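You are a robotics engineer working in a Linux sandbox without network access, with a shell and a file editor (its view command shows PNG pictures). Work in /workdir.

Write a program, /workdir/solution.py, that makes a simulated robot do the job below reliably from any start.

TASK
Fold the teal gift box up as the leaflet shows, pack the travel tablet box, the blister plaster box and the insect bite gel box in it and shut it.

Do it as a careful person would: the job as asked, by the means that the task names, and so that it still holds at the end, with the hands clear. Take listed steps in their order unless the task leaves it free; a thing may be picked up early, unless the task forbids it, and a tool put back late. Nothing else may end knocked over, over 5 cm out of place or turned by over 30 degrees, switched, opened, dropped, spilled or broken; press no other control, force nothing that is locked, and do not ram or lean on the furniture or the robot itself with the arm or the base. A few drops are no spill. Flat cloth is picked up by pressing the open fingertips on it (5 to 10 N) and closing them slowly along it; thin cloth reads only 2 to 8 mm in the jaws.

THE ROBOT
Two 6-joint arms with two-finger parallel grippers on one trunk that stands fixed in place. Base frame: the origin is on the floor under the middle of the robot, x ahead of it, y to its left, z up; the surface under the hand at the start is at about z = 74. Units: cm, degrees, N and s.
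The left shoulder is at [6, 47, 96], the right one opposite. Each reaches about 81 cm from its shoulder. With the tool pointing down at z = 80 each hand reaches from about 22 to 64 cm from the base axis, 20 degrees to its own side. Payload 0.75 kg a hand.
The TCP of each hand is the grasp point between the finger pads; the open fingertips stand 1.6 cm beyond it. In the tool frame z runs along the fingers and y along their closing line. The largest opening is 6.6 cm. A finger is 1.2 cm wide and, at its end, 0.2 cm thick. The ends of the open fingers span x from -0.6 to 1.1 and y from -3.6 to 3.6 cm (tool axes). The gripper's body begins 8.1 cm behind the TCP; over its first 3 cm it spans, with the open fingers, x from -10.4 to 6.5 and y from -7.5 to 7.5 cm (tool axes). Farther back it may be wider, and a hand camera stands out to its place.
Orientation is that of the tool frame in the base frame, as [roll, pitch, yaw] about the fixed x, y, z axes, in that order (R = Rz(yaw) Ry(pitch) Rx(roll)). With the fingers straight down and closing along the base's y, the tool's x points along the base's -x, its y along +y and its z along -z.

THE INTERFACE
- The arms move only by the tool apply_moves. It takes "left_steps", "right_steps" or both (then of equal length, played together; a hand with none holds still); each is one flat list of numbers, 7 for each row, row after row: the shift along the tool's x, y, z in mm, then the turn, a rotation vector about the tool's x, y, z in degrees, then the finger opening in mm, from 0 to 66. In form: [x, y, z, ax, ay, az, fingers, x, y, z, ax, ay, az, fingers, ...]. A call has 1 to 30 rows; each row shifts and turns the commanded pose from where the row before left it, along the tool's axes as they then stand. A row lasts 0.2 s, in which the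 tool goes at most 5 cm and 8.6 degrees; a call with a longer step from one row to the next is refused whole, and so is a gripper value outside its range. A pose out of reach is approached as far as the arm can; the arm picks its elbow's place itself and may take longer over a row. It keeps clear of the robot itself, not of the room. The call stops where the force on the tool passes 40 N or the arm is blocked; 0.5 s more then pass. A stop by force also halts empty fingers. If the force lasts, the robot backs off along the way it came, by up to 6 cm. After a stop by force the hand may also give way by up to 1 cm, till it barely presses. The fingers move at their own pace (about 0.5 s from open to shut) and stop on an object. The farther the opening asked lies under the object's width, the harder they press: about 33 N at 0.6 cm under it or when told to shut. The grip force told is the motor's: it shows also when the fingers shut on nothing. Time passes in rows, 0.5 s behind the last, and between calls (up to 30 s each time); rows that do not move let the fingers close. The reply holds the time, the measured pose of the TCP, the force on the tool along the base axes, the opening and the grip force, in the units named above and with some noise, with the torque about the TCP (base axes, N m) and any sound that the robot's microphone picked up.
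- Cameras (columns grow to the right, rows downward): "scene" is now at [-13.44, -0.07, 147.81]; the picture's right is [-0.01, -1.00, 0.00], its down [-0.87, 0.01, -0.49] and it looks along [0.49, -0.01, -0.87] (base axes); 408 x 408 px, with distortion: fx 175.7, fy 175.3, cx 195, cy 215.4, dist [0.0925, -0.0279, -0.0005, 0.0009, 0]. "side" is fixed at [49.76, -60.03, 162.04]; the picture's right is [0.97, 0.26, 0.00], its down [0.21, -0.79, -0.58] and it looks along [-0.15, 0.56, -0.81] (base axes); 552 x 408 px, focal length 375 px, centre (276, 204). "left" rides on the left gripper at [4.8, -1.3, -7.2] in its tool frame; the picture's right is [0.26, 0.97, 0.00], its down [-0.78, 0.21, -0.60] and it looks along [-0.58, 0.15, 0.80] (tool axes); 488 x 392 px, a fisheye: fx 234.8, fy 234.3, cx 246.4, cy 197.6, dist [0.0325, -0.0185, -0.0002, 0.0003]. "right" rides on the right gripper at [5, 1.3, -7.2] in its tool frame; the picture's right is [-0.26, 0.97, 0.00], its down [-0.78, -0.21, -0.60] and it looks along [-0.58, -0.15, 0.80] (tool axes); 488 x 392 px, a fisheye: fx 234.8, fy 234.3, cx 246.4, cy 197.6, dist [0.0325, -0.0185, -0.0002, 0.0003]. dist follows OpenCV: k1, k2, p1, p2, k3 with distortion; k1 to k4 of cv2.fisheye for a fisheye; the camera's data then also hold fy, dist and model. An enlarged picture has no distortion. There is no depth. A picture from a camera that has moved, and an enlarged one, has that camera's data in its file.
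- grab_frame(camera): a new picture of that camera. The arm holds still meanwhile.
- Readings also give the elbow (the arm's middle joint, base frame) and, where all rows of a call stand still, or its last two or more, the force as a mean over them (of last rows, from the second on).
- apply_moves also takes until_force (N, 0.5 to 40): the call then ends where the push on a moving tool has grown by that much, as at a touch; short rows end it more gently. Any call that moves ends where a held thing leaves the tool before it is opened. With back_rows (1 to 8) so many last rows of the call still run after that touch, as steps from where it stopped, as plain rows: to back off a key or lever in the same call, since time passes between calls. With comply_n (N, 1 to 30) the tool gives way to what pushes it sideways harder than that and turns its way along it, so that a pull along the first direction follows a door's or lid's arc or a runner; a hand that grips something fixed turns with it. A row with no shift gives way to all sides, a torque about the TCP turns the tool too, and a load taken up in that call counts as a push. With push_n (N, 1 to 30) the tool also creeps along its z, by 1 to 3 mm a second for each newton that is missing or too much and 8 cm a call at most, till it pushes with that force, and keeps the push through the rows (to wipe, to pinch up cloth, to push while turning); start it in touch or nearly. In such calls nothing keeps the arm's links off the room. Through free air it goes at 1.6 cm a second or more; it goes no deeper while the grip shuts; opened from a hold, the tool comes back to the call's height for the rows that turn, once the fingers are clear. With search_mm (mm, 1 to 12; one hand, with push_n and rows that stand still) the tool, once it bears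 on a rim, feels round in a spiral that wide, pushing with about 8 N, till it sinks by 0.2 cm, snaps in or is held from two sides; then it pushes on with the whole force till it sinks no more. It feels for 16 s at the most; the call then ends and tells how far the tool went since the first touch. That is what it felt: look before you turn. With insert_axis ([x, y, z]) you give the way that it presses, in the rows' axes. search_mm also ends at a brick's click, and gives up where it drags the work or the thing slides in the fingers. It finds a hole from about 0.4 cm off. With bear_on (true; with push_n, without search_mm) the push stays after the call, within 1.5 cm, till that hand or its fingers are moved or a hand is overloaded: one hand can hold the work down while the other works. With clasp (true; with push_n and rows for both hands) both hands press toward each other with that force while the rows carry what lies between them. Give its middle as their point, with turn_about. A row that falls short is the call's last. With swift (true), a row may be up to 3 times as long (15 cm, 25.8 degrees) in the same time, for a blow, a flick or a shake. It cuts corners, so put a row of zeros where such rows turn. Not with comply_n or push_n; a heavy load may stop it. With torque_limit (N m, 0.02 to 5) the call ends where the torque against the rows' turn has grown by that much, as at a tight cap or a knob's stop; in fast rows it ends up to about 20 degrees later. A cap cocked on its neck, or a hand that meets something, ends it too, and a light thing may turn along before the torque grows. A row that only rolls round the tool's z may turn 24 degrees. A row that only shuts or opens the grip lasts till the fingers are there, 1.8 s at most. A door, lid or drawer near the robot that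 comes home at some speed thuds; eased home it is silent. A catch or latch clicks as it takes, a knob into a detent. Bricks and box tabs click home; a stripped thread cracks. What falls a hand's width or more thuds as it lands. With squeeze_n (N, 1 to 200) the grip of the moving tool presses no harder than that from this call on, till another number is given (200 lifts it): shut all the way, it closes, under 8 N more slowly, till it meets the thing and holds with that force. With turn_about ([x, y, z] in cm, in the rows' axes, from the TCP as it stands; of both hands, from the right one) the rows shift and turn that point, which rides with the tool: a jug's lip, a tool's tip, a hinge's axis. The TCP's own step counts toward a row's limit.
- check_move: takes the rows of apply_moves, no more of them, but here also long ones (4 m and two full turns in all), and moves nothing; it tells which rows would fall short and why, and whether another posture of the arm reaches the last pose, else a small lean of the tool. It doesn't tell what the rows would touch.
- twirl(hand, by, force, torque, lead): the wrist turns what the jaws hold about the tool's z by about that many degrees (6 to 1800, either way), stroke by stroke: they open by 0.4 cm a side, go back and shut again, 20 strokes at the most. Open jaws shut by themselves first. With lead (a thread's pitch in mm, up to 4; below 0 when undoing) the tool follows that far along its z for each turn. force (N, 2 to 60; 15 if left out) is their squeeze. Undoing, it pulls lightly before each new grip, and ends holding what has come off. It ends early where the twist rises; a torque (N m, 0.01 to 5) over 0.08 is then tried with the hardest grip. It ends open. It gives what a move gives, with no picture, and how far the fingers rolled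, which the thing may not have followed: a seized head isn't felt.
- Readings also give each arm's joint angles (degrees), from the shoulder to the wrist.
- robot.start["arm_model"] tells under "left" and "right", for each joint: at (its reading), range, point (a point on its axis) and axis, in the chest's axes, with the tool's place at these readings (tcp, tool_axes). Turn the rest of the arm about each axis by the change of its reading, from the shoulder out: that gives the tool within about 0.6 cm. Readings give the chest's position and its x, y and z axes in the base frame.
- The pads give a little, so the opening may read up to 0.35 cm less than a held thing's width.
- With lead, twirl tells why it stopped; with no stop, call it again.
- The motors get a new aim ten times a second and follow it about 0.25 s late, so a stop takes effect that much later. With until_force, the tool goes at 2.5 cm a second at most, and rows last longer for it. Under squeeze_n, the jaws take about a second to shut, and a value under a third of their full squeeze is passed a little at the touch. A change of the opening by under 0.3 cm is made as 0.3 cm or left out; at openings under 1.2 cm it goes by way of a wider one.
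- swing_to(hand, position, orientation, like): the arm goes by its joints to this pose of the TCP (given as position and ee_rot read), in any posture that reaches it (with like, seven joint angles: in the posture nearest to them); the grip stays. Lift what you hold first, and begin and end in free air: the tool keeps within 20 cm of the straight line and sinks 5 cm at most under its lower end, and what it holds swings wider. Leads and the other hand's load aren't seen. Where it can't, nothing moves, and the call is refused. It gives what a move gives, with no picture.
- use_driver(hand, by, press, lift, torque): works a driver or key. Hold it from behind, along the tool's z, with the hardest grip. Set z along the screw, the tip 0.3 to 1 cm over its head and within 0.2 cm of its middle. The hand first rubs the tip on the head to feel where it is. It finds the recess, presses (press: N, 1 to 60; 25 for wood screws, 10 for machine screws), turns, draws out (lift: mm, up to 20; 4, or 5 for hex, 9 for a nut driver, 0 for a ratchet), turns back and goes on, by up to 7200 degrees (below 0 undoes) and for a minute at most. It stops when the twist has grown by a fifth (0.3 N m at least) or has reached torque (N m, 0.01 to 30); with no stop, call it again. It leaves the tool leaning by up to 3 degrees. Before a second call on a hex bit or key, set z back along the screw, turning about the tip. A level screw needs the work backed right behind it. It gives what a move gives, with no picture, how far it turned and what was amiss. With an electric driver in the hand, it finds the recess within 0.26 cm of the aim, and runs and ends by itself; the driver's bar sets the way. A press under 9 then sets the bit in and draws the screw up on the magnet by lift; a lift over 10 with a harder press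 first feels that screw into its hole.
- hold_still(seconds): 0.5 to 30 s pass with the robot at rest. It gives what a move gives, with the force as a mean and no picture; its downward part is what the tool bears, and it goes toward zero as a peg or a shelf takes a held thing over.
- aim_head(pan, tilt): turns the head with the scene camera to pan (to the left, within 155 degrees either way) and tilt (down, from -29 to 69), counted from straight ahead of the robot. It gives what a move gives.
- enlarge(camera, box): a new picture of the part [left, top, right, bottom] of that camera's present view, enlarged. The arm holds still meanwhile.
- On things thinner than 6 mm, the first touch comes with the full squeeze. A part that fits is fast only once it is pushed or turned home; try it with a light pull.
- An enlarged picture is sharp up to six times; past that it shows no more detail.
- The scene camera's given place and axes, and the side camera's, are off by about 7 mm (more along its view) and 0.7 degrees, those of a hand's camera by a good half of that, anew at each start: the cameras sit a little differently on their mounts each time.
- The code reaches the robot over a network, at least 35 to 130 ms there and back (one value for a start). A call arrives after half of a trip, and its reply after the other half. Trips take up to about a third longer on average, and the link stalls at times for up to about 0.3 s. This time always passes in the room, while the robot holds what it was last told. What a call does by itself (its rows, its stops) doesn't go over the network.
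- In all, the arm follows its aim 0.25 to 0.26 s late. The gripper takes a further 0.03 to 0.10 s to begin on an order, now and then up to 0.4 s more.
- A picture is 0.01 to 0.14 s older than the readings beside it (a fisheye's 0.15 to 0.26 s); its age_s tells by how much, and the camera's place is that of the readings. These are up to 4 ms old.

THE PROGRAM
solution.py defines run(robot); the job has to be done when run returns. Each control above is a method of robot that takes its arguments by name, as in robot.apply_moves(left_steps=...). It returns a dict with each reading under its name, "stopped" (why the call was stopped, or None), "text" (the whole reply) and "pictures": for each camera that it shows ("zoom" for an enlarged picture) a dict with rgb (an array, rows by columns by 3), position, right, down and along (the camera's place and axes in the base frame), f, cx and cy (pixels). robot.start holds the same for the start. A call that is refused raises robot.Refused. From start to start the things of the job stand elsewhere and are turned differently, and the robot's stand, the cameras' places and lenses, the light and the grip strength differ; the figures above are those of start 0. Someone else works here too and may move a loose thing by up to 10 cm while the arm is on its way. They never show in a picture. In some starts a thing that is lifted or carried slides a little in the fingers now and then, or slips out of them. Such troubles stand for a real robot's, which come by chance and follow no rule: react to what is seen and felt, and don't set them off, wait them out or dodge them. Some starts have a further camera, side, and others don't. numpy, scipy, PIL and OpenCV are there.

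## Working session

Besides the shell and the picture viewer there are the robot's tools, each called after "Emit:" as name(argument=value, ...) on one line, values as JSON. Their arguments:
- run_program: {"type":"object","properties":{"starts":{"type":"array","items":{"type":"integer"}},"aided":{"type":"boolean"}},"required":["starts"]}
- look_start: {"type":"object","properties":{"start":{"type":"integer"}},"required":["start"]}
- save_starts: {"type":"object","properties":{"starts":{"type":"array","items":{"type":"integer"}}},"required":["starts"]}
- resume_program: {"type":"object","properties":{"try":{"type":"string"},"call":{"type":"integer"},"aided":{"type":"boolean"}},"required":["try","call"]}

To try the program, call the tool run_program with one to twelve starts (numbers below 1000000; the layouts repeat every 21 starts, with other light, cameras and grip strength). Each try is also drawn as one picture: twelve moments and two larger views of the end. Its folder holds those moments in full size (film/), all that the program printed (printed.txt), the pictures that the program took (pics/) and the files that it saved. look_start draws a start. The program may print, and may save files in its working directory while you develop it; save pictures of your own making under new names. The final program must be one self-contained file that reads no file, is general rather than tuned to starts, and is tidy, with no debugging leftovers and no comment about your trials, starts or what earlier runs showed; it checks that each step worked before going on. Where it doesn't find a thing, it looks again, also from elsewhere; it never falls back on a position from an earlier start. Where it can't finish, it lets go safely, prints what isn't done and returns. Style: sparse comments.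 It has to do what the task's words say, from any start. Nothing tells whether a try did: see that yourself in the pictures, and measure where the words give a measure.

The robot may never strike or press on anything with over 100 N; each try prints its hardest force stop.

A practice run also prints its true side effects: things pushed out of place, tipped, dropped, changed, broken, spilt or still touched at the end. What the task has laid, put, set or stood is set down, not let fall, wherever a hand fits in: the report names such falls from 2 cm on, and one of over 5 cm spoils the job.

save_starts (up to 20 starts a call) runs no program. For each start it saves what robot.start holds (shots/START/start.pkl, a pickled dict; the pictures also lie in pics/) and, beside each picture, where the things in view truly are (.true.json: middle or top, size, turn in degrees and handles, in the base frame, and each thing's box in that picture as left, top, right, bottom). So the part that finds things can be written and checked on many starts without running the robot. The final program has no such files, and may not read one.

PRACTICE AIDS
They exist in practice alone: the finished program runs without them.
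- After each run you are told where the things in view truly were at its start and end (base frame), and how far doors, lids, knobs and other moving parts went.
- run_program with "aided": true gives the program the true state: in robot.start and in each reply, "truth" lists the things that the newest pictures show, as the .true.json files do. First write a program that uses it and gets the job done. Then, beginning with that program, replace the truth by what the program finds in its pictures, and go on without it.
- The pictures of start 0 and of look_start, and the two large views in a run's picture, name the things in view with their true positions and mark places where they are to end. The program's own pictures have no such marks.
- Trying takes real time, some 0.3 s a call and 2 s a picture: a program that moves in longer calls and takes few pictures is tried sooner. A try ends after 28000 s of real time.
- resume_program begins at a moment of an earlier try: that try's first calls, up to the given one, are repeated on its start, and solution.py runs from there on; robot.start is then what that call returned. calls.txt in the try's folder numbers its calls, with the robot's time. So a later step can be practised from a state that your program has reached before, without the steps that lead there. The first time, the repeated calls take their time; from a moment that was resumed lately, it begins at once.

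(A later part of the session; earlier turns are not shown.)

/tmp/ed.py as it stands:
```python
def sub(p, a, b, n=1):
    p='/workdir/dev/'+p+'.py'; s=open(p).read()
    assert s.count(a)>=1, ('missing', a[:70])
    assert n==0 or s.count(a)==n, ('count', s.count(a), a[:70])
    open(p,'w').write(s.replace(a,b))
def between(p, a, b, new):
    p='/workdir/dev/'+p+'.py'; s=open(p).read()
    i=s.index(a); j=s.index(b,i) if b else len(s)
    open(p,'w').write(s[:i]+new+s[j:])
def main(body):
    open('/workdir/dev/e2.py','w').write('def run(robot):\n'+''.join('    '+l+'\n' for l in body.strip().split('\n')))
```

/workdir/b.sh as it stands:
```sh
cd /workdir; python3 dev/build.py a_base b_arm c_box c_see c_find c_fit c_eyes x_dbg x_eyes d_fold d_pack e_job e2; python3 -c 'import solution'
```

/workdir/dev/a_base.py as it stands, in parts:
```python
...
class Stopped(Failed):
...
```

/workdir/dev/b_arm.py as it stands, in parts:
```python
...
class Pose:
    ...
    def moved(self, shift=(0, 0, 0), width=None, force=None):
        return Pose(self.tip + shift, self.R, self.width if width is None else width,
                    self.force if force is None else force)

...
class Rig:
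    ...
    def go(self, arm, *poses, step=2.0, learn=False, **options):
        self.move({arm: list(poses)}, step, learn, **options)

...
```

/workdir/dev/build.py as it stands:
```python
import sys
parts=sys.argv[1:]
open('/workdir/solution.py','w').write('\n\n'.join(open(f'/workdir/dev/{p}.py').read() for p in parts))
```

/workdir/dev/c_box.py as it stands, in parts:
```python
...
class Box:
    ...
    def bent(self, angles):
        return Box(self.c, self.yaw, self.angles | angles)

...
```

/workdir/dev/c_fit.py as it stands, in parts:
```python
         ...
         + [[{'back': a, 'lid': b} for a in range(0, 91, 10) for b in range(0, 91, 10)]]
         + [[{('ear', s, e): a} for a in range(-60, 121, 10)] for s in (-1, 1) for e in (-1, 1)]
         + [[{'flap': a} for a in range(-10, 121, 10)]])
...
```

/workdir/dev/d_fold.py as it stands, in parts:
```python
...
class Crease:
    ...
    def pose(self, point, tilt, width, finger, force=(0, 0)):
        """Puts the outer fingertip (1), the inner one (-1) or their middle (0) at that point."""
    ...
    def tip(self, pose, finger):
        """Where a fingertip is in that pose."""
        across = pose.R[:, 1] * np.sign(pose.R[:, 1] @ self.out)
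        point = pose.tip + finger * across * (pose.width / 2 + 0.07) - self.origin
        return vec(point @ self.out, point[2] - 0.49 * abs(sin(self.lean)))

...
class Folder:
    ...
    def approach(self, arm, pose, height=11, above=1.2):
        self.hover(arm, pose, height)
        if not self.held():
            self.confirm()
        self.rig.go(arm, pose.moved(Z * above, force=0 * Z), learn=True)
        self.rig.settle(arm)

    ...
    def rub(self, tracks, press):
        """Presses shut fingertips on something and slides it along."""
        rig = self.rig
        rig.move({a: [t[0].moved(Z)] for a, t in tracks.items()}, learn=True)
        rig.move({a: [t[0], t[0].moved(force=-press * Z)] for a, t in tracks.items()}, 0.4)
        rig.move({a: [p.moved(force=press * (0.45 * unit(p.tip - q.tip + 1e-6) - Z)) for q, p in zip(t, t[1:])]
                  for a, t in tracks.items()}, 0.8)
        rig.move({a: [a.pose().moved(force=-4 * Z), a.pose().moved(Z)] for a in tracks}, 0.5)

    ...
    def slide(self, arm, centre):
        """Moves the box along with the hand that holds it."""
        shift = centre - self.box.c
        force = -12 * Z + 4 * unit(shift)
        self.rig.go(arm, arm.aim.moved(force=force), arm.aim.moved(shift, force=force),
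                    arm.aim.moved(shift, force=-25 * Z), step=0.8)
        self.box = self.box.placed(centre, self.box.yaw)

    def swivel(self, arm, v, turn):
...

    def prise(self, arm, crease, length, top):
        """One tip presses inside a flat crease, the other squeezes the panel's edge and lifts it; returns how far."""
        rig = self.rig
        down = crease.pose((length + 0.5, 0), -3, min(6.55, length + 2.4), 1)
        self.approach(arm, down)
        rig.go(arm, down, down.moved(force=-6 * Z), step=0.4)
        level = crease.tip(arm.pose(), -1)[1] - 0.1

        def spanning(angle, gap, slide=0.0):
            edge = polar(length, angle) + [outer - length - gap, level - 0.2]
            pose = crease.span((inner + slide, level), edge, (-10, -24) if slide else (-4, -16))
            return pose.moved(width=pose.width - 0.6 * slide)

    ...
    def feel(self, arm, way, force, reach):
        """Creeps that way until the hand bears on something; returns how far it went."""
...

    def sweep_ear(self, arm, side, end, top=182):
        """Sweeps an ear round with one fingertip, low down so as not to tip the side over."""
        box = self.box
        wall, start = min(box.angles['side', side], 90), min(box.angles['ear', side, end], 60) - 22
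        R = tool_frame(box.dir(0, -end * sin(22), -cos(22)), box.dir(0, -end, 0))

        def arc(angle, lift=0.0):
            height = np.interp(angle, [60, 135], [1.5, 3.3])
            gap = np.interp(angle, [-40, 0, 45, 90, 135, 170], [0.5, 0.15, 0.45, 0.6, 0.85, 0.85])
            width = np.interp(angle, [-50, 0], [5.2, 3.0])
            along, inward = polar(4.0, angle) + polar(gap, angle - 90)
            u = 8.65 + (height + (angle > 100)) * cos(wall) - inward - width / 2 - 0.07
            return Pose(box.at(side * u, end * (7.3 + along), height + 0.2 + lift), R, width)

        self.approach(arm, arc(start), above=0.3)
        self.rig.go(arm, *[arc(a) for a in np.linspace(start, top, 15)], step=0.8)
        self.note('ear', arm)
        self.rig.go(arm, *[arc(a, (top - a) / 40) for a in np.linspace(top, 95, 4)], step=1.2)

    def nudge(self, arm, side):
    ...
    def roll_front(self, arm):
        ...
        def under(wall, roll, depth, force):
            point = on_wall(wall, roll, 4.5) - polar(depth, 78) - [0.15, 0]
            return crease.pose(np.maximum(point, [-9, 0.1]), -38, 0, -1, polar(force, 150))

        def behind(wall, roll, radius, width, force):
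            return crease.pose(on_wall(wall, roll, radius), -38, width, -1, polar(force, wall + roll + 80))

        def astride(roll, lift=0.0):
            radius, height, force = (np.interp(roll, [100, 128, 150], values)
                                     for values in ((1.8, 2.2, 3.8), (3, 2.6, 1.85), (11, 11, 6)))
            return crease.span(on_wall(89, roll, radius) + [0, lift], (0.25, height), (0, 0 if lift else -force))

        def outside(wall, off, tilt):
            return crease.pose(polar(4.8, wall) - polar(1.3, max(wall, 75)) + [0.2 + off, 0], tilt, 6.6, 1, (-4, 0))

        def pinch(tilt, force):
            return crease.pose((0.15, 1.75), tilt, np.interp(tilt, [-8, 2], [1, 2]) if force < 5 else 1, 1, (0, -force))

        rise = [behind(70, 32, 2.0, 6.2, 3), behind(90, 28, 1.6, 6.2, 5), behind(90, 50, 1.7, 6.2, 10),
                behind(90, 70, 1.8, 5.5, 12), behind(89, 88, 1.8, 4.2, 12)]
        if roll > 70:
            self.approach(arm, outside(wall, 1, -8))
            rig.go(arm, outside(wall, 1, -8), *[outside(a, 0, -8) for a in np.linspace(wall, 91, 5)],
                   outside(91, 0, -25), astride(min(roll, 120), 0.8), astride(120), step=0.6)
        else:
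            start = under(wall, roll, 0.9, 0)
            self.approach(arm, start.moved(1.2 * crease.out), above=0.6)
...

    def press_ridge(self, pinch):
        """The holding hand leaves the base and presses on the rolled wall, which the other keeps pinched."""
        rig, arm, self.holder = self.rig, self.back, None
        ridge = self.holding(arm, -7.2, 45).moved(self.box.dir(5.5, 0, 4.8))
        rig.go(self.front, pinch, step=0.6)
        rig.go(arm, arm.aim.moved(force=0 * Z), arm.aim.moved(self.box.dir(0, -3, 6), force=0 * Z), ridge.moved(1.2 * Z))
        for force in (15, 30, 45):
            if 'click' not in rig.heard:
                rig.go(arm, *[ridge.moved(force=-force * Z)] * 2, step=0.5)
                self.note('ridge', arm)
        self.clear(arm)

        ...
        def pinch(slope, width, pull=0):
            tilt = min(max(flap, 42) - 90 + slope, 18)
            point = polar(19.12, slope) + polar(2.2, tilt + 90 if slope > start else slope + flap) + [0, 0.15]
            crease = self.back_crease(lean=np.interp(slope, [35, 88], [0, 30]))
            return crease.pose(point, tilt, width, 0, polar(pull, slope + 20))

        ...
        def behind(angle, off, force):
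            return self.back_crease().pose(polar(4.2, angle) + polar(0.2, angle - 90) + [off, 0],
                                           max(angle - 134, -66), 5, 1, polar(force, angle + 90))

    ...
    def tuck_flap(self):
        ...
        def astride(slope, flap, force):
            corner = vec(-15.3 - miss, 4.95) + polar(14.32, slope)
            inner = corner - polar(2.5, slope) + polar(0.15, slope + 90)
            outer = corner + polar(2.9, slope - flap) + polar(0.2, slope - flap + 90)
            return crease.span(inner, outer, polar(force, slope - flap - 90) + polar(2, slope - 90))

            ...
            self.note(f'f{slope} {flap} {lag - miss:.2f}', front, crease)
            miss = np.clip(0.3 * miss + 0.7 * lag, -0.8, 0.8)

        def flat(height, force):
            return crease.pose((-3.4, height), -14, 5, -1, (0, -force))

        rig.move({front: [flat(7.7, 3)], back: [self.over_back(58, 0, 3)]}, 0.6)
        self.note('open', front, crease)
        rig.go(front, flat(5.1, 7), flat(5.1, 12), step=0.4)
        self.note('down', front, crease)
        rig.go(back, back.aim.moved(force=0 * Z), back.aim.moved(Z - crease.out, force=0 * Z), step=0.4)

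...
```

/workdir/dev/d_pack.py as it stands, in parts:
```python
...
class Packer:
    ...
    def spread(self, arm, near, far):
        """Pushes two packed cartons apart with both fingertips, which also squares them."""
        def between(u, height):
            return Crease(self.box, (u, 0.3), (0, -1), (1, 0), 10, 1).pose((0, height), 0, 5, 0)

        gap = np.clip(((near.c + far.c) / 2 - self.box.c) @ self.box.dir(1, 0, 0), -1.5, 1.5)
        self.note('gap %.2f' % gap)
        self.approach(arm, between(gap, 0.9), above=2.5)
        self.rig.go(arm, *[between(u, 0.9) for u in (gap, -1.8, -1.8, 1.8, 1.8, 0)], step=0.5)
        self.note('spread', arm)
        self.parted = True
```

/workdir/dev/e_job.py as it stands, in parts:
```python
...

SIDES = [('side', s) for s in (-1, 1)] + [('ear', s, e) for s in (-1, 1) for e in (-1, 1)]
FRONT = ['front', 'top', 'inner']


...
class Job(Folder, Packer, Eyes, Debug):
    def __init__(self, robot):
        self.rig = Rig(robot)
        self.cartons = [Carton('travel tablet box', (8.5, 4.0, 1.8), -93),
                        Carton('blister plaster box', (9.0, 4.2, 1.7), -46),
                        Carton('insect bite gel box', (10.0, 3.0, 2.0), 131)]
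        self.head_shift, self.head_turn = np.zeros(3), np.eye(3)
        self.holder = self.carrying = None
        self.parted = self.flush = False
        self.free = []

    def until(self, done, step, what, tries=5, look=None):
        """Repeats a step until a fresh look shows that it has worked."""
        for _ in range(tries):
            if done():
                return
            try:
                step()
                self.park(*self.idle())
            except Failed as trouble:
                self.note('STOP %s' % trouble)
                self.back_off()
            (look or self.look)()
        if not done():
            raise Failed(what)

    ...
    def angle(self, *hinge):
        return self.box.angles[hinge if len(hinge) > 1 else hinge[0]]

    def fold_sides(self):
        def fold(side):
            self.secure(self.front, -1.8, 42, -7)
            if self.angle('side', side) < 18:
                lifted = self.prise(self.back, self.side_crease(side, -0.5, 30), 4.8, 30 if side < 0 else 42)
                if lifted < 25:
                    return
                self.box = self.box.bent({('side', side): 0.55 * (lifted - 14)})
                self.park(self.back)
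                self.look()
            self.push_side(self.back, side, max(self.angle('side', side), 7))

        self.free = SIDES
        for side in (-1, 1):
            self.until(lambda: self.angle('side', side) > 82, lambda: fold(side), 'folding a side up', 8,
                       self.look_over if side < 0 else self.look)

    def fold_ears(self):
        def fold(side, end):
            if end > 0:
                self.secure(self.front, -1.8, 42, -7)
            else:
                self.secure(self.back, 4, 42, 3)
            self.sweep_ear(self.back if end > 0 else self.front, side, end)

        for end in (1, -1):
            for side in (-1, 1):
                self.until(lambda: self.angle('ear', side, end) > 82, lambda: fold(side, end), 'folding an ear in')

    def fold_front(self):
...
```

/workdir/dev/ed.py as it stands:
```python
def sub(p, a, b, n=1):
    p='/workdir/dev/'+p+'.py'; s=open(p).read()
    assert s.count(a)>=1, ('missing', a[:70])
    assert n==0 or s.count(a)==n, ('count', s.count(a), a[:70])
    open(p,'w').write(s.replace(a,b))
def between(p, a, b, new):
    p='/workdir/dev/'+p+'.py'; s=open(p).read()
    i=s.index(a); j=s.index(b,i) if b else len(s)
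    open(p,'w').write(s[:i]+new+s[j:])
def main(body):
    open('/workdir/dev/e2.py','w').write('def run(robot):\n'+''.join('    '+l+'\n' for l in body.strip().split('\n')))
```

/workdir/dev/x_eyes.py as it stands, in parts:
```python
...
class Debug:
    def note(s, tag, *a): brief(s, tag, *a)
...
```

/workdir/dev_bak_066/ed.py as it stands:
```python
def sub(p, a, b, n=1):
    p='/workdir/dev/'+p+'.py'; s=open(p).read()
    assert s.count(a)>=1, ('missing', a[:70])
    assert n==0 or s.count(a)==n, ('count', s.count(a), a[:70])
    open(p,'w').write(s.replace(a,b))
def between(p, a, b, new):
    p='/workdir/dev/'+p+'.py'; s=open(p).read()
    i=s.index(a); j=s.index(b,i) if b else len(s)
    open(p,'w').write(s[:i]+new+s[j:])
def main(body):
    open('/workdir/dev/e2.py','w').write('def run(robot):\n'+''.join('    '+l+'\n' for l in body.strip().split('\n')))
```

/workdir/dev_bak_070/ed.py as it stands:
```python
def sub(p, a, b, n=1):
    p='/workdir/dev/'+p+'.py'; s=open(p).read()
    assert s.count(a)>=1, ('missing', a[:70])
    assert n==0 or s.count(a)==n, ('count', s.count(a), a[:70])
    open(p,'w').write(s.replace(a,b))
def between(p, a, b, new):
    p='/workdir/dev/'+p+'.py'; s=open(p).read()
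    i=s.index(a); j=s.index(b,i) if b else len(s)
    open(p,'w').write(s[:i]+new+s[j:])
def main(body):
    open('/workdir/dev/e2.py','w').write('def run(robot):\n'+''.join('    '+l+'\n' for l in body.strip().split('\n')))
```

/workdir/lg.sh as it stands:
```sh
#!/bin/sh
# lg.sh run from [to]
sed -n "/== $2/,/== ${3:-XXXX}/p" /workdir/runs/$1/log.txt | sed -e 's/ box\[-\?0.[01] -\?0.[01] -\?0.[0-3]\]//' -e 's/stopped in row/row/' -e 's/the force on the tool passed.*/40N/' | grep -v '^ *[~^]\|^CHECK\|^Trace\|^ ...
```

```bash
cd /workdir && for s in 4 11; do echo "#### $s"; ./lg.sh 071_start$s fold_back shut | grep -v '^close\|^put' | sed 's/ F=.*//; s/ (.*)(.*)//' | cut -c1-110; done; grep -h 'cartons\|STOP\|^rim\|^down' runs/071_start0/log.txt runs/071_start11/log.txt | cut -c1-130
```

```text
#### 4
== fold_back
look22 e+-=94/90 
look23 e+-=94/90 
prised   FL=13 w=5.62 g=13
prised   FL=23 w=5.41 g=14
prised   FL=41 w=4.16 g=1
look24 FL=16 e+-=94/90 
pinched 0.51 FL=24
lifted   BW=79 FL=19 rbe=89
lowered  BW=32 FL=40 rbe=88
look25 BW=29 FL=21 e+-=94/90 
== fold_lid
pinched 0.19 BW=30
twisted 0.22 BW=40 FL=-24 LID=-7 lw=118
look26 FL=-5 e+-=94/90 
crimped 0.54 BW=33 FL=-2 LID=-0 lw=172 box[0.1 0.2 -1.8]
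look27 FL=2 e+-=94/90 mv[0.2 0.2 -1.9] 
pinched 0.21 BW=28
twisted 0.22 BW=34 FL=-23 LID=1 rw=118
look28 FL=-7 e+-=94/90 
crimped 0.59 FL=1 rw=172 box[-0.2 -0.1 1.2]
look29 FL=1 e+-=94/90 mv[-0.1 -0.1 1.1] 
pinched 0.19 BW=30
twisted 0.21 FL=104
look30 FL=53 e+-=94/90 
look31 e+-=94/90 
== pack
picked w=3.9 g=7.9 FL=51 lw=94 rw=94
look32 e+-=94/90 
cartons (3.1 0.4 1.2 -1) seen [3.5 0.5]
picked w=4.1 g=9.4 
look33 e+-=94/90 
cartons (3.1 0.3 1.2 -1) (-3.5 0.2 1.1 -1) seen [-3.2  0.4]
gap 0.14 
look34 e+-=94/90 
spread   
look35 e+-=94/90 
picked w=2.91 g=8.8 
look36 e+-=94/90 
cartons (4.5 0.3 1.2 -2) (-5.1 0.2 1.1 1) (-0.2 0.6 1.3 -0) seen [-0.3  0.7]
== shut
#### 11
== fold_back
prised   FL=12 w=4.92 g=11
prised   FL=21 w=4.86 g=10
prised   FL=43 w=4.5 g=5
prised   FL=49 w=4.18 g=6
look23 FL=20 
pinched 0.49 FL=26
lifted   BW=80 FL=18 lbe=89
lowered  BW=34 FL=40 lbe=88
look24 BW=30 FL=25 
== fold_lid
pinched 0.19 BW=30
twisted 0.21 BW=40 FL=-24 LID=-7 lw=118
look25 FL=-4 
crimped 0.57 BW=33 FL=-2 LID=0 lw=172 box[0.2 0.1 -2.0]
look26 FL=5 mv[0.2 0.2 -2.1] 
pinched 0.19 BW=30
twisted 0.21 BW=34 FL=-25 LID=1 rw=119
look27 FL=-4 
crimped 0.59 FL=3 rw=172 box[-0.1 -0.1 1.2]
look28 FL=-0 
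pinched 0.19 BW=32 FL=1
twisted 0.21 FL=104
look29 FL=52 
== pack
picked w=3.91 g=8.9 FL=51 LID=-0 lw=96 rw=95
cartons (3.2 0.4 1.2 -0) seen [3.5 0.6]
picked w=4.1 g=7.9 
cartons (3.2 0.4 1.2 -1) (-3.5 0.2 1.1 0) seen [-3.2  0.3]
gap 0.17 
spread   
picked w=2.93 g=7.6 
cartons (4.4 0.4 1.2 -1) (-5.0 0.3 1.1 0) (-0.2 -0.1 1.3 0) seen [-0.4 -0.1]
== shut
cartons (3.5 0.2 1.2 -0) seen [3.5 0.3]
cartons (3.5 0.2 1.2 -0) (-3.3 0.2 1.1 1) seen [-3.6  0.3]
cartons (4.5 0.3 1.2 -2) (-4.9 0.3 1.1 -0) (-0.0 0.3 1.3 -0) seen [-0.7  0.4]
down     BW=88 FL=85 LID=95 lbe=90 rbe=90 rw=94 box[0.0 -0.9 0.3] (-4.08,4.48)(0.96,3.29) w=5.04 g=0 F=[ 3 -2  8]
rim      FL=83 IW=91 LS=90 RS=90 WT=90 lw=94 (-2.57,4.84)(-0.75,4.85) w=1.68 g=0 F=[ 2  0 17]
cartons (3.2 0.4 1.2 -0) seen [3.5 0.6]
cartons (3.2 0.4 1.2 -1) (-3.5 0.2 1.1 0) seen [-3.2  0.3]
cartons (4.4 0.4 1.2 -1) (-5.0 0.3 1.1 0) (-0.2 -0.1 1.3 0) seen [-0.4 -0.1]
down     BW=88 FL=85 LID=94 lbe=90 rbe=90 box[0.3 -0.6 1.8] (-3.67,4.43)(1.32,3.18) w=5.0 g=1 F=[-2  2  6]
rim      FL=83 IW=88 LS=90 RS=90 WT=93 (-2.49,4.95)(-0.58,4.96) w=1.77 g=0 F=[ 8 -9 22]
```

```bash
cd /workdir && ./lg.sh 071_start0 fold_sides fold_ears | head -16; ./lg.sh 071_start4 fold_sides fold_ears | grep -v look;  ./lg.sh 071_start11 fold_sides fold_ears | head -8
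```

```text
== fold_sides
look7 e--=-8/0 
close     (-1.11,0.36)(4.87,0.16) w=5.84 g=6 F=[20 12  2]
prised   LS=12 box[0.3 0.2 -1.2] (0.05,0.35)(4.73,1.08) w=4.6 g=7 F=[24 12  3]
prised   LS=0 box[0.3 0.2 -1.4] (0.06,0.38)(4.25,1.72) w=4.26 g=0 F=[19  8  6]
look8 s-=1 e--=-8/0 mv[0.4 0.1 -1.0] 
close     (-1.14,0.36)(4.84,0.15) w=5.84 g=6 F=[25 13  4]
prised   LS=12 box[0.3 0.2 -1.3] (0.08,0.39)(4.75,1.11) w=4.58 g=5 F=[25 11  4]
prised   LS=0 box[0.4 0.2 -1.6] (0.12,0.31)(4.31,1.65) w=4.26 g=0 F=[21  8  6]
look9 s-=1 e--=-8/0 mv[0.5 0.2 -1.3] 
close    LS=1 (-1.43,0.39)(4.87,0.19) w=6.16 g=6 F=[19 10  3]
prised   LS=12 box[0.3 0.2 -1.6] (-0.25,0.40)(4.74,1.13) w=4.9 g=5 F=[23 11  4]
prised   LS=20 box[0.3 0.2 -1.6] (-0.20,0.39)(4.56,1.81) w=4.83 g=7 F=[24 11  3]
prised   LS=25 box[0.4 0.2 -1.7] (-0.18,0.45)(4.44,2.21) w=4.81 g=6 F=[22  8  5]
prised   LS=29 box[0.4 0.2 -1.7] (-0.21,0.42)(4.22,2.51) w=4.76 g=5 F=[21  6  3]
look10 e--=-5/0 mv[0.4 0.2 -1.5] 
== fold_sides
close     (-1.23,0.40)(4.93,0.20) w=6.02 g=7 F=[25 12  2]
prised   LS=12 box[0.4 0.2 -1.1] (-0.17,0.40)(4.80,1.14) w=4.88 g=7 F=[22 11  5]
prised   LS=21 box[0.4 0.2 -1.1] (-0.21,0.43)(4.56,1.90) w=4.85 g=6 F=[20  7  5]
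prised   LS=25 box[0.4 0.2 -1.1] (-0.25,0.42)(4.38,2.22) w=4.82 g=6 F=[20  8  5]
prised   LS=30 box[0.4 0.2 -1.1] (-0.27,0.45)(4.18,2.60) w=4.8 g=5 F=[19  7  3]
feel 0.05 LS=9
pushed   LS=136 lbe=-2 lfe=-2 box[0.2 0.2 -1.8] (-8.47,3.35)(-2.37,2.89) w=5.98 g=3 F=[20  7 -1]
bear 160 LS=158 lbe=-66 lfe=-68 box[0.2 0.2 -1.8] (-9.30,1.96)(-3.20,1.66) w=5.97 g=2 F=[ 9  5 18]
close    LS=86 lbe=-31 lfe=-33 (-1.15,0.45)(4.78,0.19) w=5.79 g=9 F=[-11  -8  15]
prised   RS=13 (-0.64,0.42)(4.61,1.24) w=5.18 g=13 F=[-16 -11  18]
prised   RS=20 box[-0.3 -0.0 0.2] (0.09,0.48)(4.43,1.87) w=4.42 g=10 F=[-16  -9  18]
prised   RS=34 box[-0.3 -0.0 0.2] (-0.04,0.53)(3.82,2.98) w=4.43 g=3 F=[-18  -9  17]
prised   RS=41 box[-0.3 -0.0 0.2] (-0.10,0.52)(3.48,3.36) w=4.43 g=3 F=[-14  -7  16]
feel 0.85 RS=14 box[-0.4 -0.1 0.7]
pushed   RS=122 box[-1.0 -0.3 2.7] (-7.96,3.76)(-1.79,3.24) w=6.06 g=1 F=[-13  -7   6]
bear 156 RS=141 rbe=-13 rfe=-13 box[-1.0 -0.3 2.7] (-7.76,1.89)(-1.53,1.55) w=6.11 g=2 F=[-3 -5 21]
feel 1.28 RS=93 rbe=-1 rfe=-1
pushed   RS=135 (-8.88,3.54)(-2.71,3.03) w=6.06 g=2 F=[-16 -10   5]
bear 149 RS=150 rbe=-39 rfe=-39 (-9.47,2.57)(-3.34,2.26) w=6.0 g=0 F=[-9 -7 15]
== fold_ears
== fold_sides
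look7 e--=-8/0 
close     box[0.2 0.1 -1.4] (-1.10,0.33)(5.07,0.10) w=6.04 g=6 F=[27 14 -1]
prised   LS=11 box[0.6 0.2 -2.4] (0.10,0.31)(5.00,1.00) w=4.81 g=5 F=[25 11  2]
prised   LS=21 box[0.6 0.2 -2.6] (0.06,0.31)(4.76,1.73) w=4.77 g=7 F=[23 11  1]
prised   LS=25 box[0.7 0.2 -2.7] (0.04,0.35)(4.61,2.09) w=4.75 g=6 F=[23  8  0]
prised   LS=29 box[0.7 0.2 -2.7] (0.05,0.36)(4.45,2.39) w=4.71 g=6 F=[20  7  2]
look8 e--=-6/0 mv[0.7 0.3 -2.6] 
```

```bash
cd /workdir && cat > dev/p_tmp.py <<'E'
from ed import *
# ears
sub('c_fit', "for a in range(-60, 121, 10)] for s in (-1, 1) for e", "for a in range(-60, 61, 10)] for s in (-1, 1) for e")
sub('d_fold', "def sweep_ear(self, arm, side, end, top=182):", "def sweep_ear(self, arm, side, end):")
sub('d_fold', '''        box = self.box
        wall, start = min(''', '''        box, top = self.box, 182 if end > 0 else 177 - 2 * side
        wall, start = min(''')
sub('d_fold', '''        self.note('ear', arm)
''', '''        self.note('ear', arm)
        self.box = box.bent({('ear', side, end): 90})
''')
sub('e_job', '''SIDES = [('side', s) for s in (-1, 1)] + [('ear', s, e) for s in (-1, 1) for e in (-1, 1)]
''', '''SIDES = [('side', s) for s in (-1, 1)]
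EARS = [('ear', s, e) for e in (1, -1) for s in (-1, 1)]
''')
sub('e_job', '''        self.free = SIDES
        for side in (-1, 1):
''', '''        for side in (-1, 1):
            self.free = [('side', side), ('ear', side, -1), ('ear', side, 1)]
''')
sub('e_job', '''        for end in (1, -1):
            for side in (-1, 1):
                self.until(lambda: self.angle('ear', side, end) > 82, lambda: fold(side, end), 'folding an ear in')
''', '''        for i, ear in enumerate(EARS):
            self.free = SIDES + EARS[i:]
            self.until(lambda: self.angle(ear) > 82, lambda: fold(*ear[1:]), 'folding an ear in')
''')
# retries bite harder
sub('e_job', "        for _ in range(tries):\n            if done():", "        for self.attempt in range(tries):\n            if done():")
sub('e_job', "        self.free = []\n", "        self.free, self.attempt = [], 0\n")
sub('d_fold', "def prise(self, arm, crease, length, top):", "def prise(self, arm, crease, length, top, bite=0.0):")
sub('d_fold', "            return pose.moved(width=pose.width - 0.6 * slide)", "            return pose.moved(-crease.out * bite * (slide > 0), width=pose.width - 0.6 * slide)")
sub('d_fold', '''        rig = self.rig
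        down = crease.pose((length''', '''        rig, bite = self.rig, bite + 0.07 * (self.attempt % 4)
        down = crease.pose((length''')
sub('e_job', "4.8, 30 if side < 0 else 42)", "4.8, *((30, 0.1) if side < 0 else (42, 0)))")
# roll
between('d_fold', "        rise = [behind(70, 32", "    def press_ridge", '''        rise = [behind(a, max(b, roll), *rest) for a, b, *rest in (
            (70, 32, 2.0, 6.2, 3), (90, 28, 1.6, 6.2, 5), (90, 50, 1.7, 6.2, 10), (90, 70, 1.8, 5.5, 12), (89, 88, 1.8, 4.2, 12))]
        if roll > 105:
            self.approach(arm, outside(wall, 1, -8))
            rig.go(arm, outside(wall, 1, -8), *[outside(a, 0, -8) for a in np.linspace(wall, 91, 5)],
                   outside(91, 0, -28), astride(min(roll, 120), 0.8), astride(120), step=0.6)
        else:
            if wall > 30:
                start = behind(wall, roll, 2.0, 5, 0)
                self.approach(arm, start.moved(1.5 * crease.out + 0.5 * Z), above=0.6)
            else:
                start = under(wall, roll, 0.9, 0)
                self.approach(arm, start.moved(1.2 * crease.out), above=0.6)
                rig.go(arm, start.moved(1.2 * crease.out), start.moved(0.3 * crease.out), step=0.5, learn=True)
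                self.feel(arm, -crease.out, 5, 0.6)
                lift = [under(max(a, wall), b, depth, 3) for a, b, depth in ((5, 22, 0.8), (15, 33, 1.0), (28, 45, 1.4))
                        if a + b > wall + roll]
                rig.go(arm, *lift, behind(50, 38, 2.8, 3, 3), *rise, astride(100), step=0.6)
                self.note('raised', arm, crease)
            # A first stroke levers the ears into the inner wall's way; easing off lets them spring back.
            for stroke in range(3):
                if stroke or wall <= 30:
                    rig.go(arm, *[pose.moved(force=0 * Z) for pose in rise[::-1]], step=1.0)
                rig.go(arm, *rise, astride(105), astride(119), step=0.5)
                self.note('tuck', arm, crease)
                if crease.tip(arm.pose(), -1)[1] < 4.35:
                    break
            else:
                raise Stopped('the inner wall sticks on the ears')
        rig.go(arm, astride(128), astride(139), astride(150), step=0.4)
        self.note('tucked', arm, crease)
        rig.heard = ''
        for tilt, force in ((2, 2), (-3, 2), (-8, 2), (0, 10), (7, 20), (13, 22)):
            rig.go(arm, pinch(tilt, force), step=0.4)
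            self.note('seat', arm, crease)
            if force > 5 and not 0.6 < arm.width < 2:
                raise Stopped('the rolled wall is not in the jaws')
            if tilt > 2 and 'click' in rig.heard:
                break
        if 'click' not in rig.heard:
            self.press_ridge(pinch(4, 20).moved(width=0.7))
        rig.go(arm, *[arm.pose().moved(width=3.5)] * 2)
        return 'click' in rig.heard

''')
sub('d_fold', "crease.pose((0.15, 1.75), tilt, np.interp(tilt, [-8, 2], [1, 2]) if force < 5 else 1, 1, (0, -force))", "crease.pose((0.15, 1.75), tilt, np.interp(tilt, [-8, 2], [1, 2]) if force < 5 else 1, 1,\n                               (0, -force)).moved(width=0)")
sub('d_fold', "rig.go(front, flat(5.1, 7), flat(5.1, 12), step=0.4)", "rig.go(front, flat(5.9, 6), step=0.4)")
sub('d_pack', "(gap, -1.8, -1.8, 1.8, 1.8, 0)", "(gap, -1.55, -1.55, 2, 2, 0)")
E
cd dev && python3 p_tmp.py && cd .. && sh b.sh
```

```text
(no output)
```

Emit:
run_program(starts=[1,2,3,5,6,7,8,9,12,17], aided=true)

```text
start 1: the program ran to its end; ended at 1150 s after 563 calls; force stops 0; side effects: none; picture: runs/072_start1/film.png
truly, at the start (base frame, cm): teal gift box middle [42.4, 13.4, 74.1], turned 159.0 degrees; travel tablet box middle [35.6, 54.2, 74.9], turned 132.0 degrees; teal gift box inside top [42.4, 13.2, 74.3], turned 159.0 degrees; blister plaster box middle [57.5, 41.5, 74.8], turned 110.0 degrees; insect bite gel box middle [49.1, -31.0, 75.0], turned -4.0 degrees; teal gift box lid middle [35.3, -4.9, 74.1], turned to -0.0 degrees (shut 90.0, open 0.0); teal gift box back wall middle [38.7, 4.0, 74.1], turned to -0.0 degrees (shut 90.0, open 0.0); teal gift box right lid wing middle [25.8, -1.5, 74.1], turned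 to 0.0 degrees (shut 90.0, open 0.0); teal gift box left lid wing middle [44.5, -8.8, 74.1], turned to 0.0 degrees (shut 90.0, open 0.0); teal gift box lid flap middle [32.0, -13.4, 74.1], turned to 0.0 degrees (shut 90.0, open 0.0); teal gift box right back ear middle [28.5, 8.1, 74.1], turned to 0.0 degrees (shut 90.0, open 0.0); teal gift box left back ear middle [49.1, 0.0, 74.1], turned to 0.0 degrees (shut 90.0, open 0.0); teal gift box right front ear middle [35.8, 26.9, 74.1], turned to -0.0 degrees (shut 90.0, open 0.0); teal gift box inner wall middle [48.1, 27.8, 74.1], turned to 0.0 degrees (shut 90.0, open 0.0); teal gift box right side middle [32.1, 17.4, 74.1], turned to 0.0 degrees (shut 90.0, open 0.0); teal gift box wall top middle [47.1, 25.3, 74.1], turned to -0.0 degrees (shut 90.0, open 0.0)
truly, at the end (base frame, cm): teal gift box middle [42.2, 4.7, 74.1], turned 176.0 degrees; travel tablet box middle [37.0, 4.2, 75.2], turned 84.0 degrees; teal gift box inside top [42.2, 4.5, 74.3], turned 176.0 degrees; blister plaster box middle [46.7, 4.2, 75.1], turned 86.0 degrees; insect bite gel box middle [42.0, 4.6, 75.3], turned 86.0 degrees; zinc capsule box middle [41.9, -74.1, 111.0], turned -90.0 degrees; camomile tea box middle [42.5, -74.5, 84.0], turned -90.0 degrees; camomile tea box middle [49.8, -74.5, 84.0], turned -90.0 degrees; teal gift box wall top middle [42.7, 12.0, 79.0], turned to 89.5 degrees (shut 90.0, open 0.0); teal gift box right front ear middle [37.0, 12.4, 76.6], turned to 89.6 degrees (shut 90.0, open 0.0); teal gift box front wall middle [42.8, 12.4, 76.6], turned to 89.5 degrees (shut 90.0, open 0.0); teal gift box inner wall middle [42.7, 11.7, 76.6], turned to 91.1 degrees (shut 90.0, open 0.0); teal gift box lid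 flap middle [42.7, 11.3, 77.0], turned to 85.6 degrees (shut 90.0, open 0.0); teal gift box left front ear middle [48.5, 11.6, 76.5], turned to 89.6 degrees (shut 90.0, open 0.0); teal gift box right side middle [33.6, 5.3, 76.6], turned to 89.2 degrees (shut 90.0, open 0.0); teal gift box right lid wing middle [34.2, 4.9, 77.1], turned to 93.7 degrees (shut 90.0, open 0.0)
truly, parts that move: teal gift box lid turns from 90 (shut) to 0 (open) degrees: -0 at the start, -1.9 to 92.6 on the way, 92.6 at the end; teal gift box back wall turns from 90 (shut) to 0 (open) degrees: -0 at the start, -0 to 90.5 on the way, 87.3 at the end; teal gift box right lid wing turns from 90 (shut) to 0 (open) degrees: 0 at the start, 0 to 172 on the way, 93.7 at the end; teal gift box left lid wing turns from 90 (shut) to 0 (open) degrees: 0 at the start, 0 to 172 on the way, 93.7 at the end; teal gift box lid flap turns from 90 (shut) to 0 (open) degrees: 0 at the start, -26.8 to 103.9 on the way, 85.6 at the end; teal gift box right back ear turns from 90 (shut) to 0 (open) degrees: 0 at the start, -27.9 to 159.9 on the way, 89.4 at the end; teal gift box left back ear turns from 90 (shut) to 0 (open) degrees: 0 at the start, -65.4 to 168.8 on the way, 89.4 at the end; teal gift box right front ear turns from 90 (shut) to 0 (open) degrees: -0 at the start, -27.9 to 167.9 on the way, 89.6 at the end
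{'FW': 90, 'WT': 82, 'IW': 98, 'BW': 88, 'LID': 99, 'FL': 55, 's-': 90, 'e--': 90, 'e-+': 91, 'w-': 97, 's+': 90, 'e+-': 89, 'e++': 90, 'w+': 97, 'T': 0} calls 563

start 2: the program ran to its end; ended at 1090 s after 549 calls; force stops 0; side effects: none; picture: runs/072_start2/film.png
truly, at the start (base frame, cm): teal gift box middle [46.1, -2.9, 74.1], turned -172.0 degrees; travel tablet box middle [46.4, 24.7, 74.9], turned -97.0 degrees; teal gift box inside top [46.1, -3.1, 74.3], turned -172.0 degrees; blister plaster box middle [56.5, 35.1, 74.8], turned 12.0 degrees; insect bite gel box middle [62.9, -39.7, 75.0], turned 103.0 degrees; teal gift box inner wall middle [43.9, 12.4, 74.1], turned to 0.0 degrees (shut 90.0, open 0.0); teal gift box wall top middle [44.3, 9.8, 74.1], turned to -0.0 degrees (shut 90.0, open 0.0); teal gift box front wall middle [44.7, 7.1, 74.1], turned to -0.0 degrees (shut 90.0, open 0.0); teal gift box right front ear middle [33.7, 5.7, 74.1], turned to -0.0 degrees (shut 90.0, open 0.0); teal gift box left front ear middle [55.6, 8.8, 74.1], turned to -0.0 degrees (shut 90.0, open 0.0); teal gift box right back ear middle [36.5, -14.4, 74.1], turned to 0.0 degrees (shut 90.0, open 0.0); teal gift box right side middle [35.1, -4.4, 74.1], turned to 0.0 degrees (shut 90.0, open 0.0); teal gift box right lid wing middle [38.9, -24.0, 74.1], turned to 0.0 degrees (shut 90.0, open 0.0); teal gift box back wall middle [47.4, -12.9, 74.1], turned to -0.0 degrees (shut 90.0, open 0.0); teal gift box left side middle [57.0, -1.4, 74.1], turned to 0.0 degrees (shut 90.0, open 0.0); teal gift box lid middle [48.8, -22.4, 74.1], turned to 0.0 degrees (shut 90.0, open 0.0)
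truly, at the end (base frame, cm): teal gift box middle [42.1, 3.8, 74.1], turned 177.0 degrees; travel tablet box middle [37.0, 3.5, 75.2], turned -94.0 degrees; teal gift box inside top [42.1, 3.6, 74.3], turned 177.0 degrees; blister plaster box middle [46.4, 2.8, 75.1], turned -93.0 degrees; insect bite gel box middle [41.9, 3.2, 75.3], turned -93.0 degrees; teal gift box wall top middle [42.4, 11.1, 78.9], turned to 91.9 degrees (shut 90.0, open 0.0); teal gift box right front ear middle [36.7, 11.4, 76.6], turned to 89.6 degrees (shut 90.0, open 0.0); teal gift box front wall middle [42.4, 11.5, 76.6], turned to 89.5 degrees (shut 90.0, open 0.0); teal gift box inner wall middle [42.4, 10.8, 76.6], turned to 88.6 degrees (shut 90.0, open 0.0); teal gift box lid flap middle [42.4, 10.4, 76.7], turned to 84.7 degrees (shut 90.0, open 0.0); teal gift box left front ear middle [48.2, 10.8, 76.6], turned to 89.6 degrees (shut 90.0, open 0.0); teal gift box right side middle [33.4, 4.2, 76.6], turned to 89.4 degrees (shut 90.0, open 0.0); teal gift box right lid wing middle [34.0, 3.7, 77.0], turned to 93.7 degrees (shut 90.0, open 0.0); teal gift box lid middle [42.0, 3.1, 78.8], turned to 93.5 degrees (shut 90.0, open 0.0); teal gift box back wall middle [41.7, -4.0, 76.6], turned to 87.5 degrees (shut 90.0, open 0.0)
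truly, parts that move: teal gift box inner wall turns from 90 (shut) to 0 (open) degrees: 0 at the start, 0 to 106 on the way, 88.6 at the end; teal gift box wall top turns from 90 (shut) to 0 (open) degrees: -0 at the start, -0.1 to 97.4 on the way, 91.9 at the end; teal gift box front wall turns from 90 (shut) to 0 (open) degrees: -0 at the start, -0.1 to 90.7 on the way, 89.5 at the end; teal gift box right front ear turns from 90 (shut) to 0 (open) degrees: -0 at the start, -25.5 to 172 on the way, 89.6 at the end; teal gift box left front ear turns from 90 (shut) to 0 (open) degrees: -0 at the start, -68.8 to 161.1 on the way, 89.6 at the end; teal gift box right back ear turns from 90 (shut) to 0 (open) degrees: 0 at the start, -25.4 to 163.6 on the way, 89.5 at the end; teal gift box right side turns from 90 (shut) to 0 (open) degrees: 0 at the start, 0 to 145.6 on the way, 89.4 at the end; teal gift box right lid wing turns from 90 (shut) to 0 (open) degrees: 0 at the start, -0.1 to 172 on the way, 93.7 at the end
{'FW': 90, 'WT': 82, 'IW': 98, 'BW': 91, 'LID': 93, 'FL': 56, 's-': 90, 'e--': 86, 'e-+': 93, 'w-': 97, 's+': 90, 'e+-': 95, 'e++': 87, 'w+': 97, 'T': 0} calls 549

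start 3: the program ran to its end; ended at 1049 s after 515 calls; force stops 0; side effects: none; picture: runs/072_start3/film.png
truly, at the start (base frame, cm): teal gift box middle [49.6, 5.2, 74.1], turned 169.0 degrees; travel tablet box middle [47.6, 35.7, 74.9], turned 79.0 degrees; teal gift box inside top [49.5, 5.0, 74.3], turned 169.0 degrees; blister plaster box middle [66.0, 35.6, 74.8], turned -155.0 degrees; insect bite gel box middle [61.5, -34.4, 75.0], turned -118.0 degrees; teal gift box inner wall middle [52.6, 20.4, 74.1], turned to 0.0 degrees (shut 90.0, open 0.0); teal gift box right front ear middle [40.7, 17.4, 74.1], turned to -0.0 degrees (shut 90.0, open 0.0); teal gift box wall top middle [52.0, 17.8, 74.1], turned to -0.0 degrees (shut 90.0, open 0.0); teal gift box front wall middle [51.5, 15.1, 74.1], turned to -0.0 degrees (shut 90.0, open 0.0); teal gift box right back ear middle [36.8, -2.5, 74.1], turned to 0.0 degrees (shut 90.0, open 0.0); teal gift box right lid wing middle [35.9, -12.4, 74.1], turned to 0.0 degrees (shut 90.0, open 0.0); teal gift box right side middle [38.7, 7.3, 74.1], turned to 0.0 degrees (shut 90.0, open 0.0); teal gift box lid middle [45.8, -14.1, 74.1], turned to 0.0 degrees (shut 90.0, open 0.0); teal gift box back wall middle [47.6, -4.7, 74.1], turned to -0.0 degrees (shut 90.0, open 0.0); teal gift box left front ear middle [62.4, 13.1, 74.1], turned to -0.0 degrees (shut 90.0, open 0.0); teal gift box lid flap middle [44.0, -23.0, 74.1], turned to 0.0 degrees (shut 90.0, open 0.0)
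truly, at the end (base frame, cm): teal gift box middle [42.0, 3.1, 74.1], turned 177.0 degrees; travel tablet box middle [37.3, 2.7, 75.2], turned 86.0 degrees; teal gift box inside top [42.0, 3.0, 74.3], turned 177.0 degrees; blister plaster box middle [46.6, 2.4, 75.1], turned 87.0 degrees; insect bite gel box middle [41.8, 2.7, 75.3], turned -93.0 degrees; teal gift box wall top middle [42.4, 10.5, 79.0], turned to 81.6 degrees (shut 90.0, open 0.0); teal gift box right front ear middle [36.6, 10.7, 76.6], turned to 89.6 degrees (shut 90.0, open 0.0); teal gift box front wall middle [42.4, 10.8, 76.6], turned to 89.5 degrees (shut 90.0, open 0.0); teal gift box inner wall middle [42.4, 10.1, 76.7], turned to 97.5 degrees (shut 90.0, open 0.0); teal gift box lid flap middle [42.3, 9.6, 77.0], turned to 87.1 degrees (shut 90.0, open 0.0); zinc capsule box middle [46.9, -79.1, 111.0], turned -90.0 degrees; camomile tea box middle [47.5, -79.5, 84.0], turned -90.0 degrees; teal gift box left front ear middle [48.1, 10.2, 76.6], turned to 89.6 degrees (shut 90.0, open 0.0); camomile tea box middle [54.8, -79.5, 84.0], turned -90.0 degrees; teal gift box back wall middle [41.7, -4.6, 76.6], turned to 87.4 degrees (shut 90.0, open 0.0); teal gift box right back ear middle [35.7, -3.9, 76.6], turned to 89.5 degrees (shut 90.0, open 0.0)
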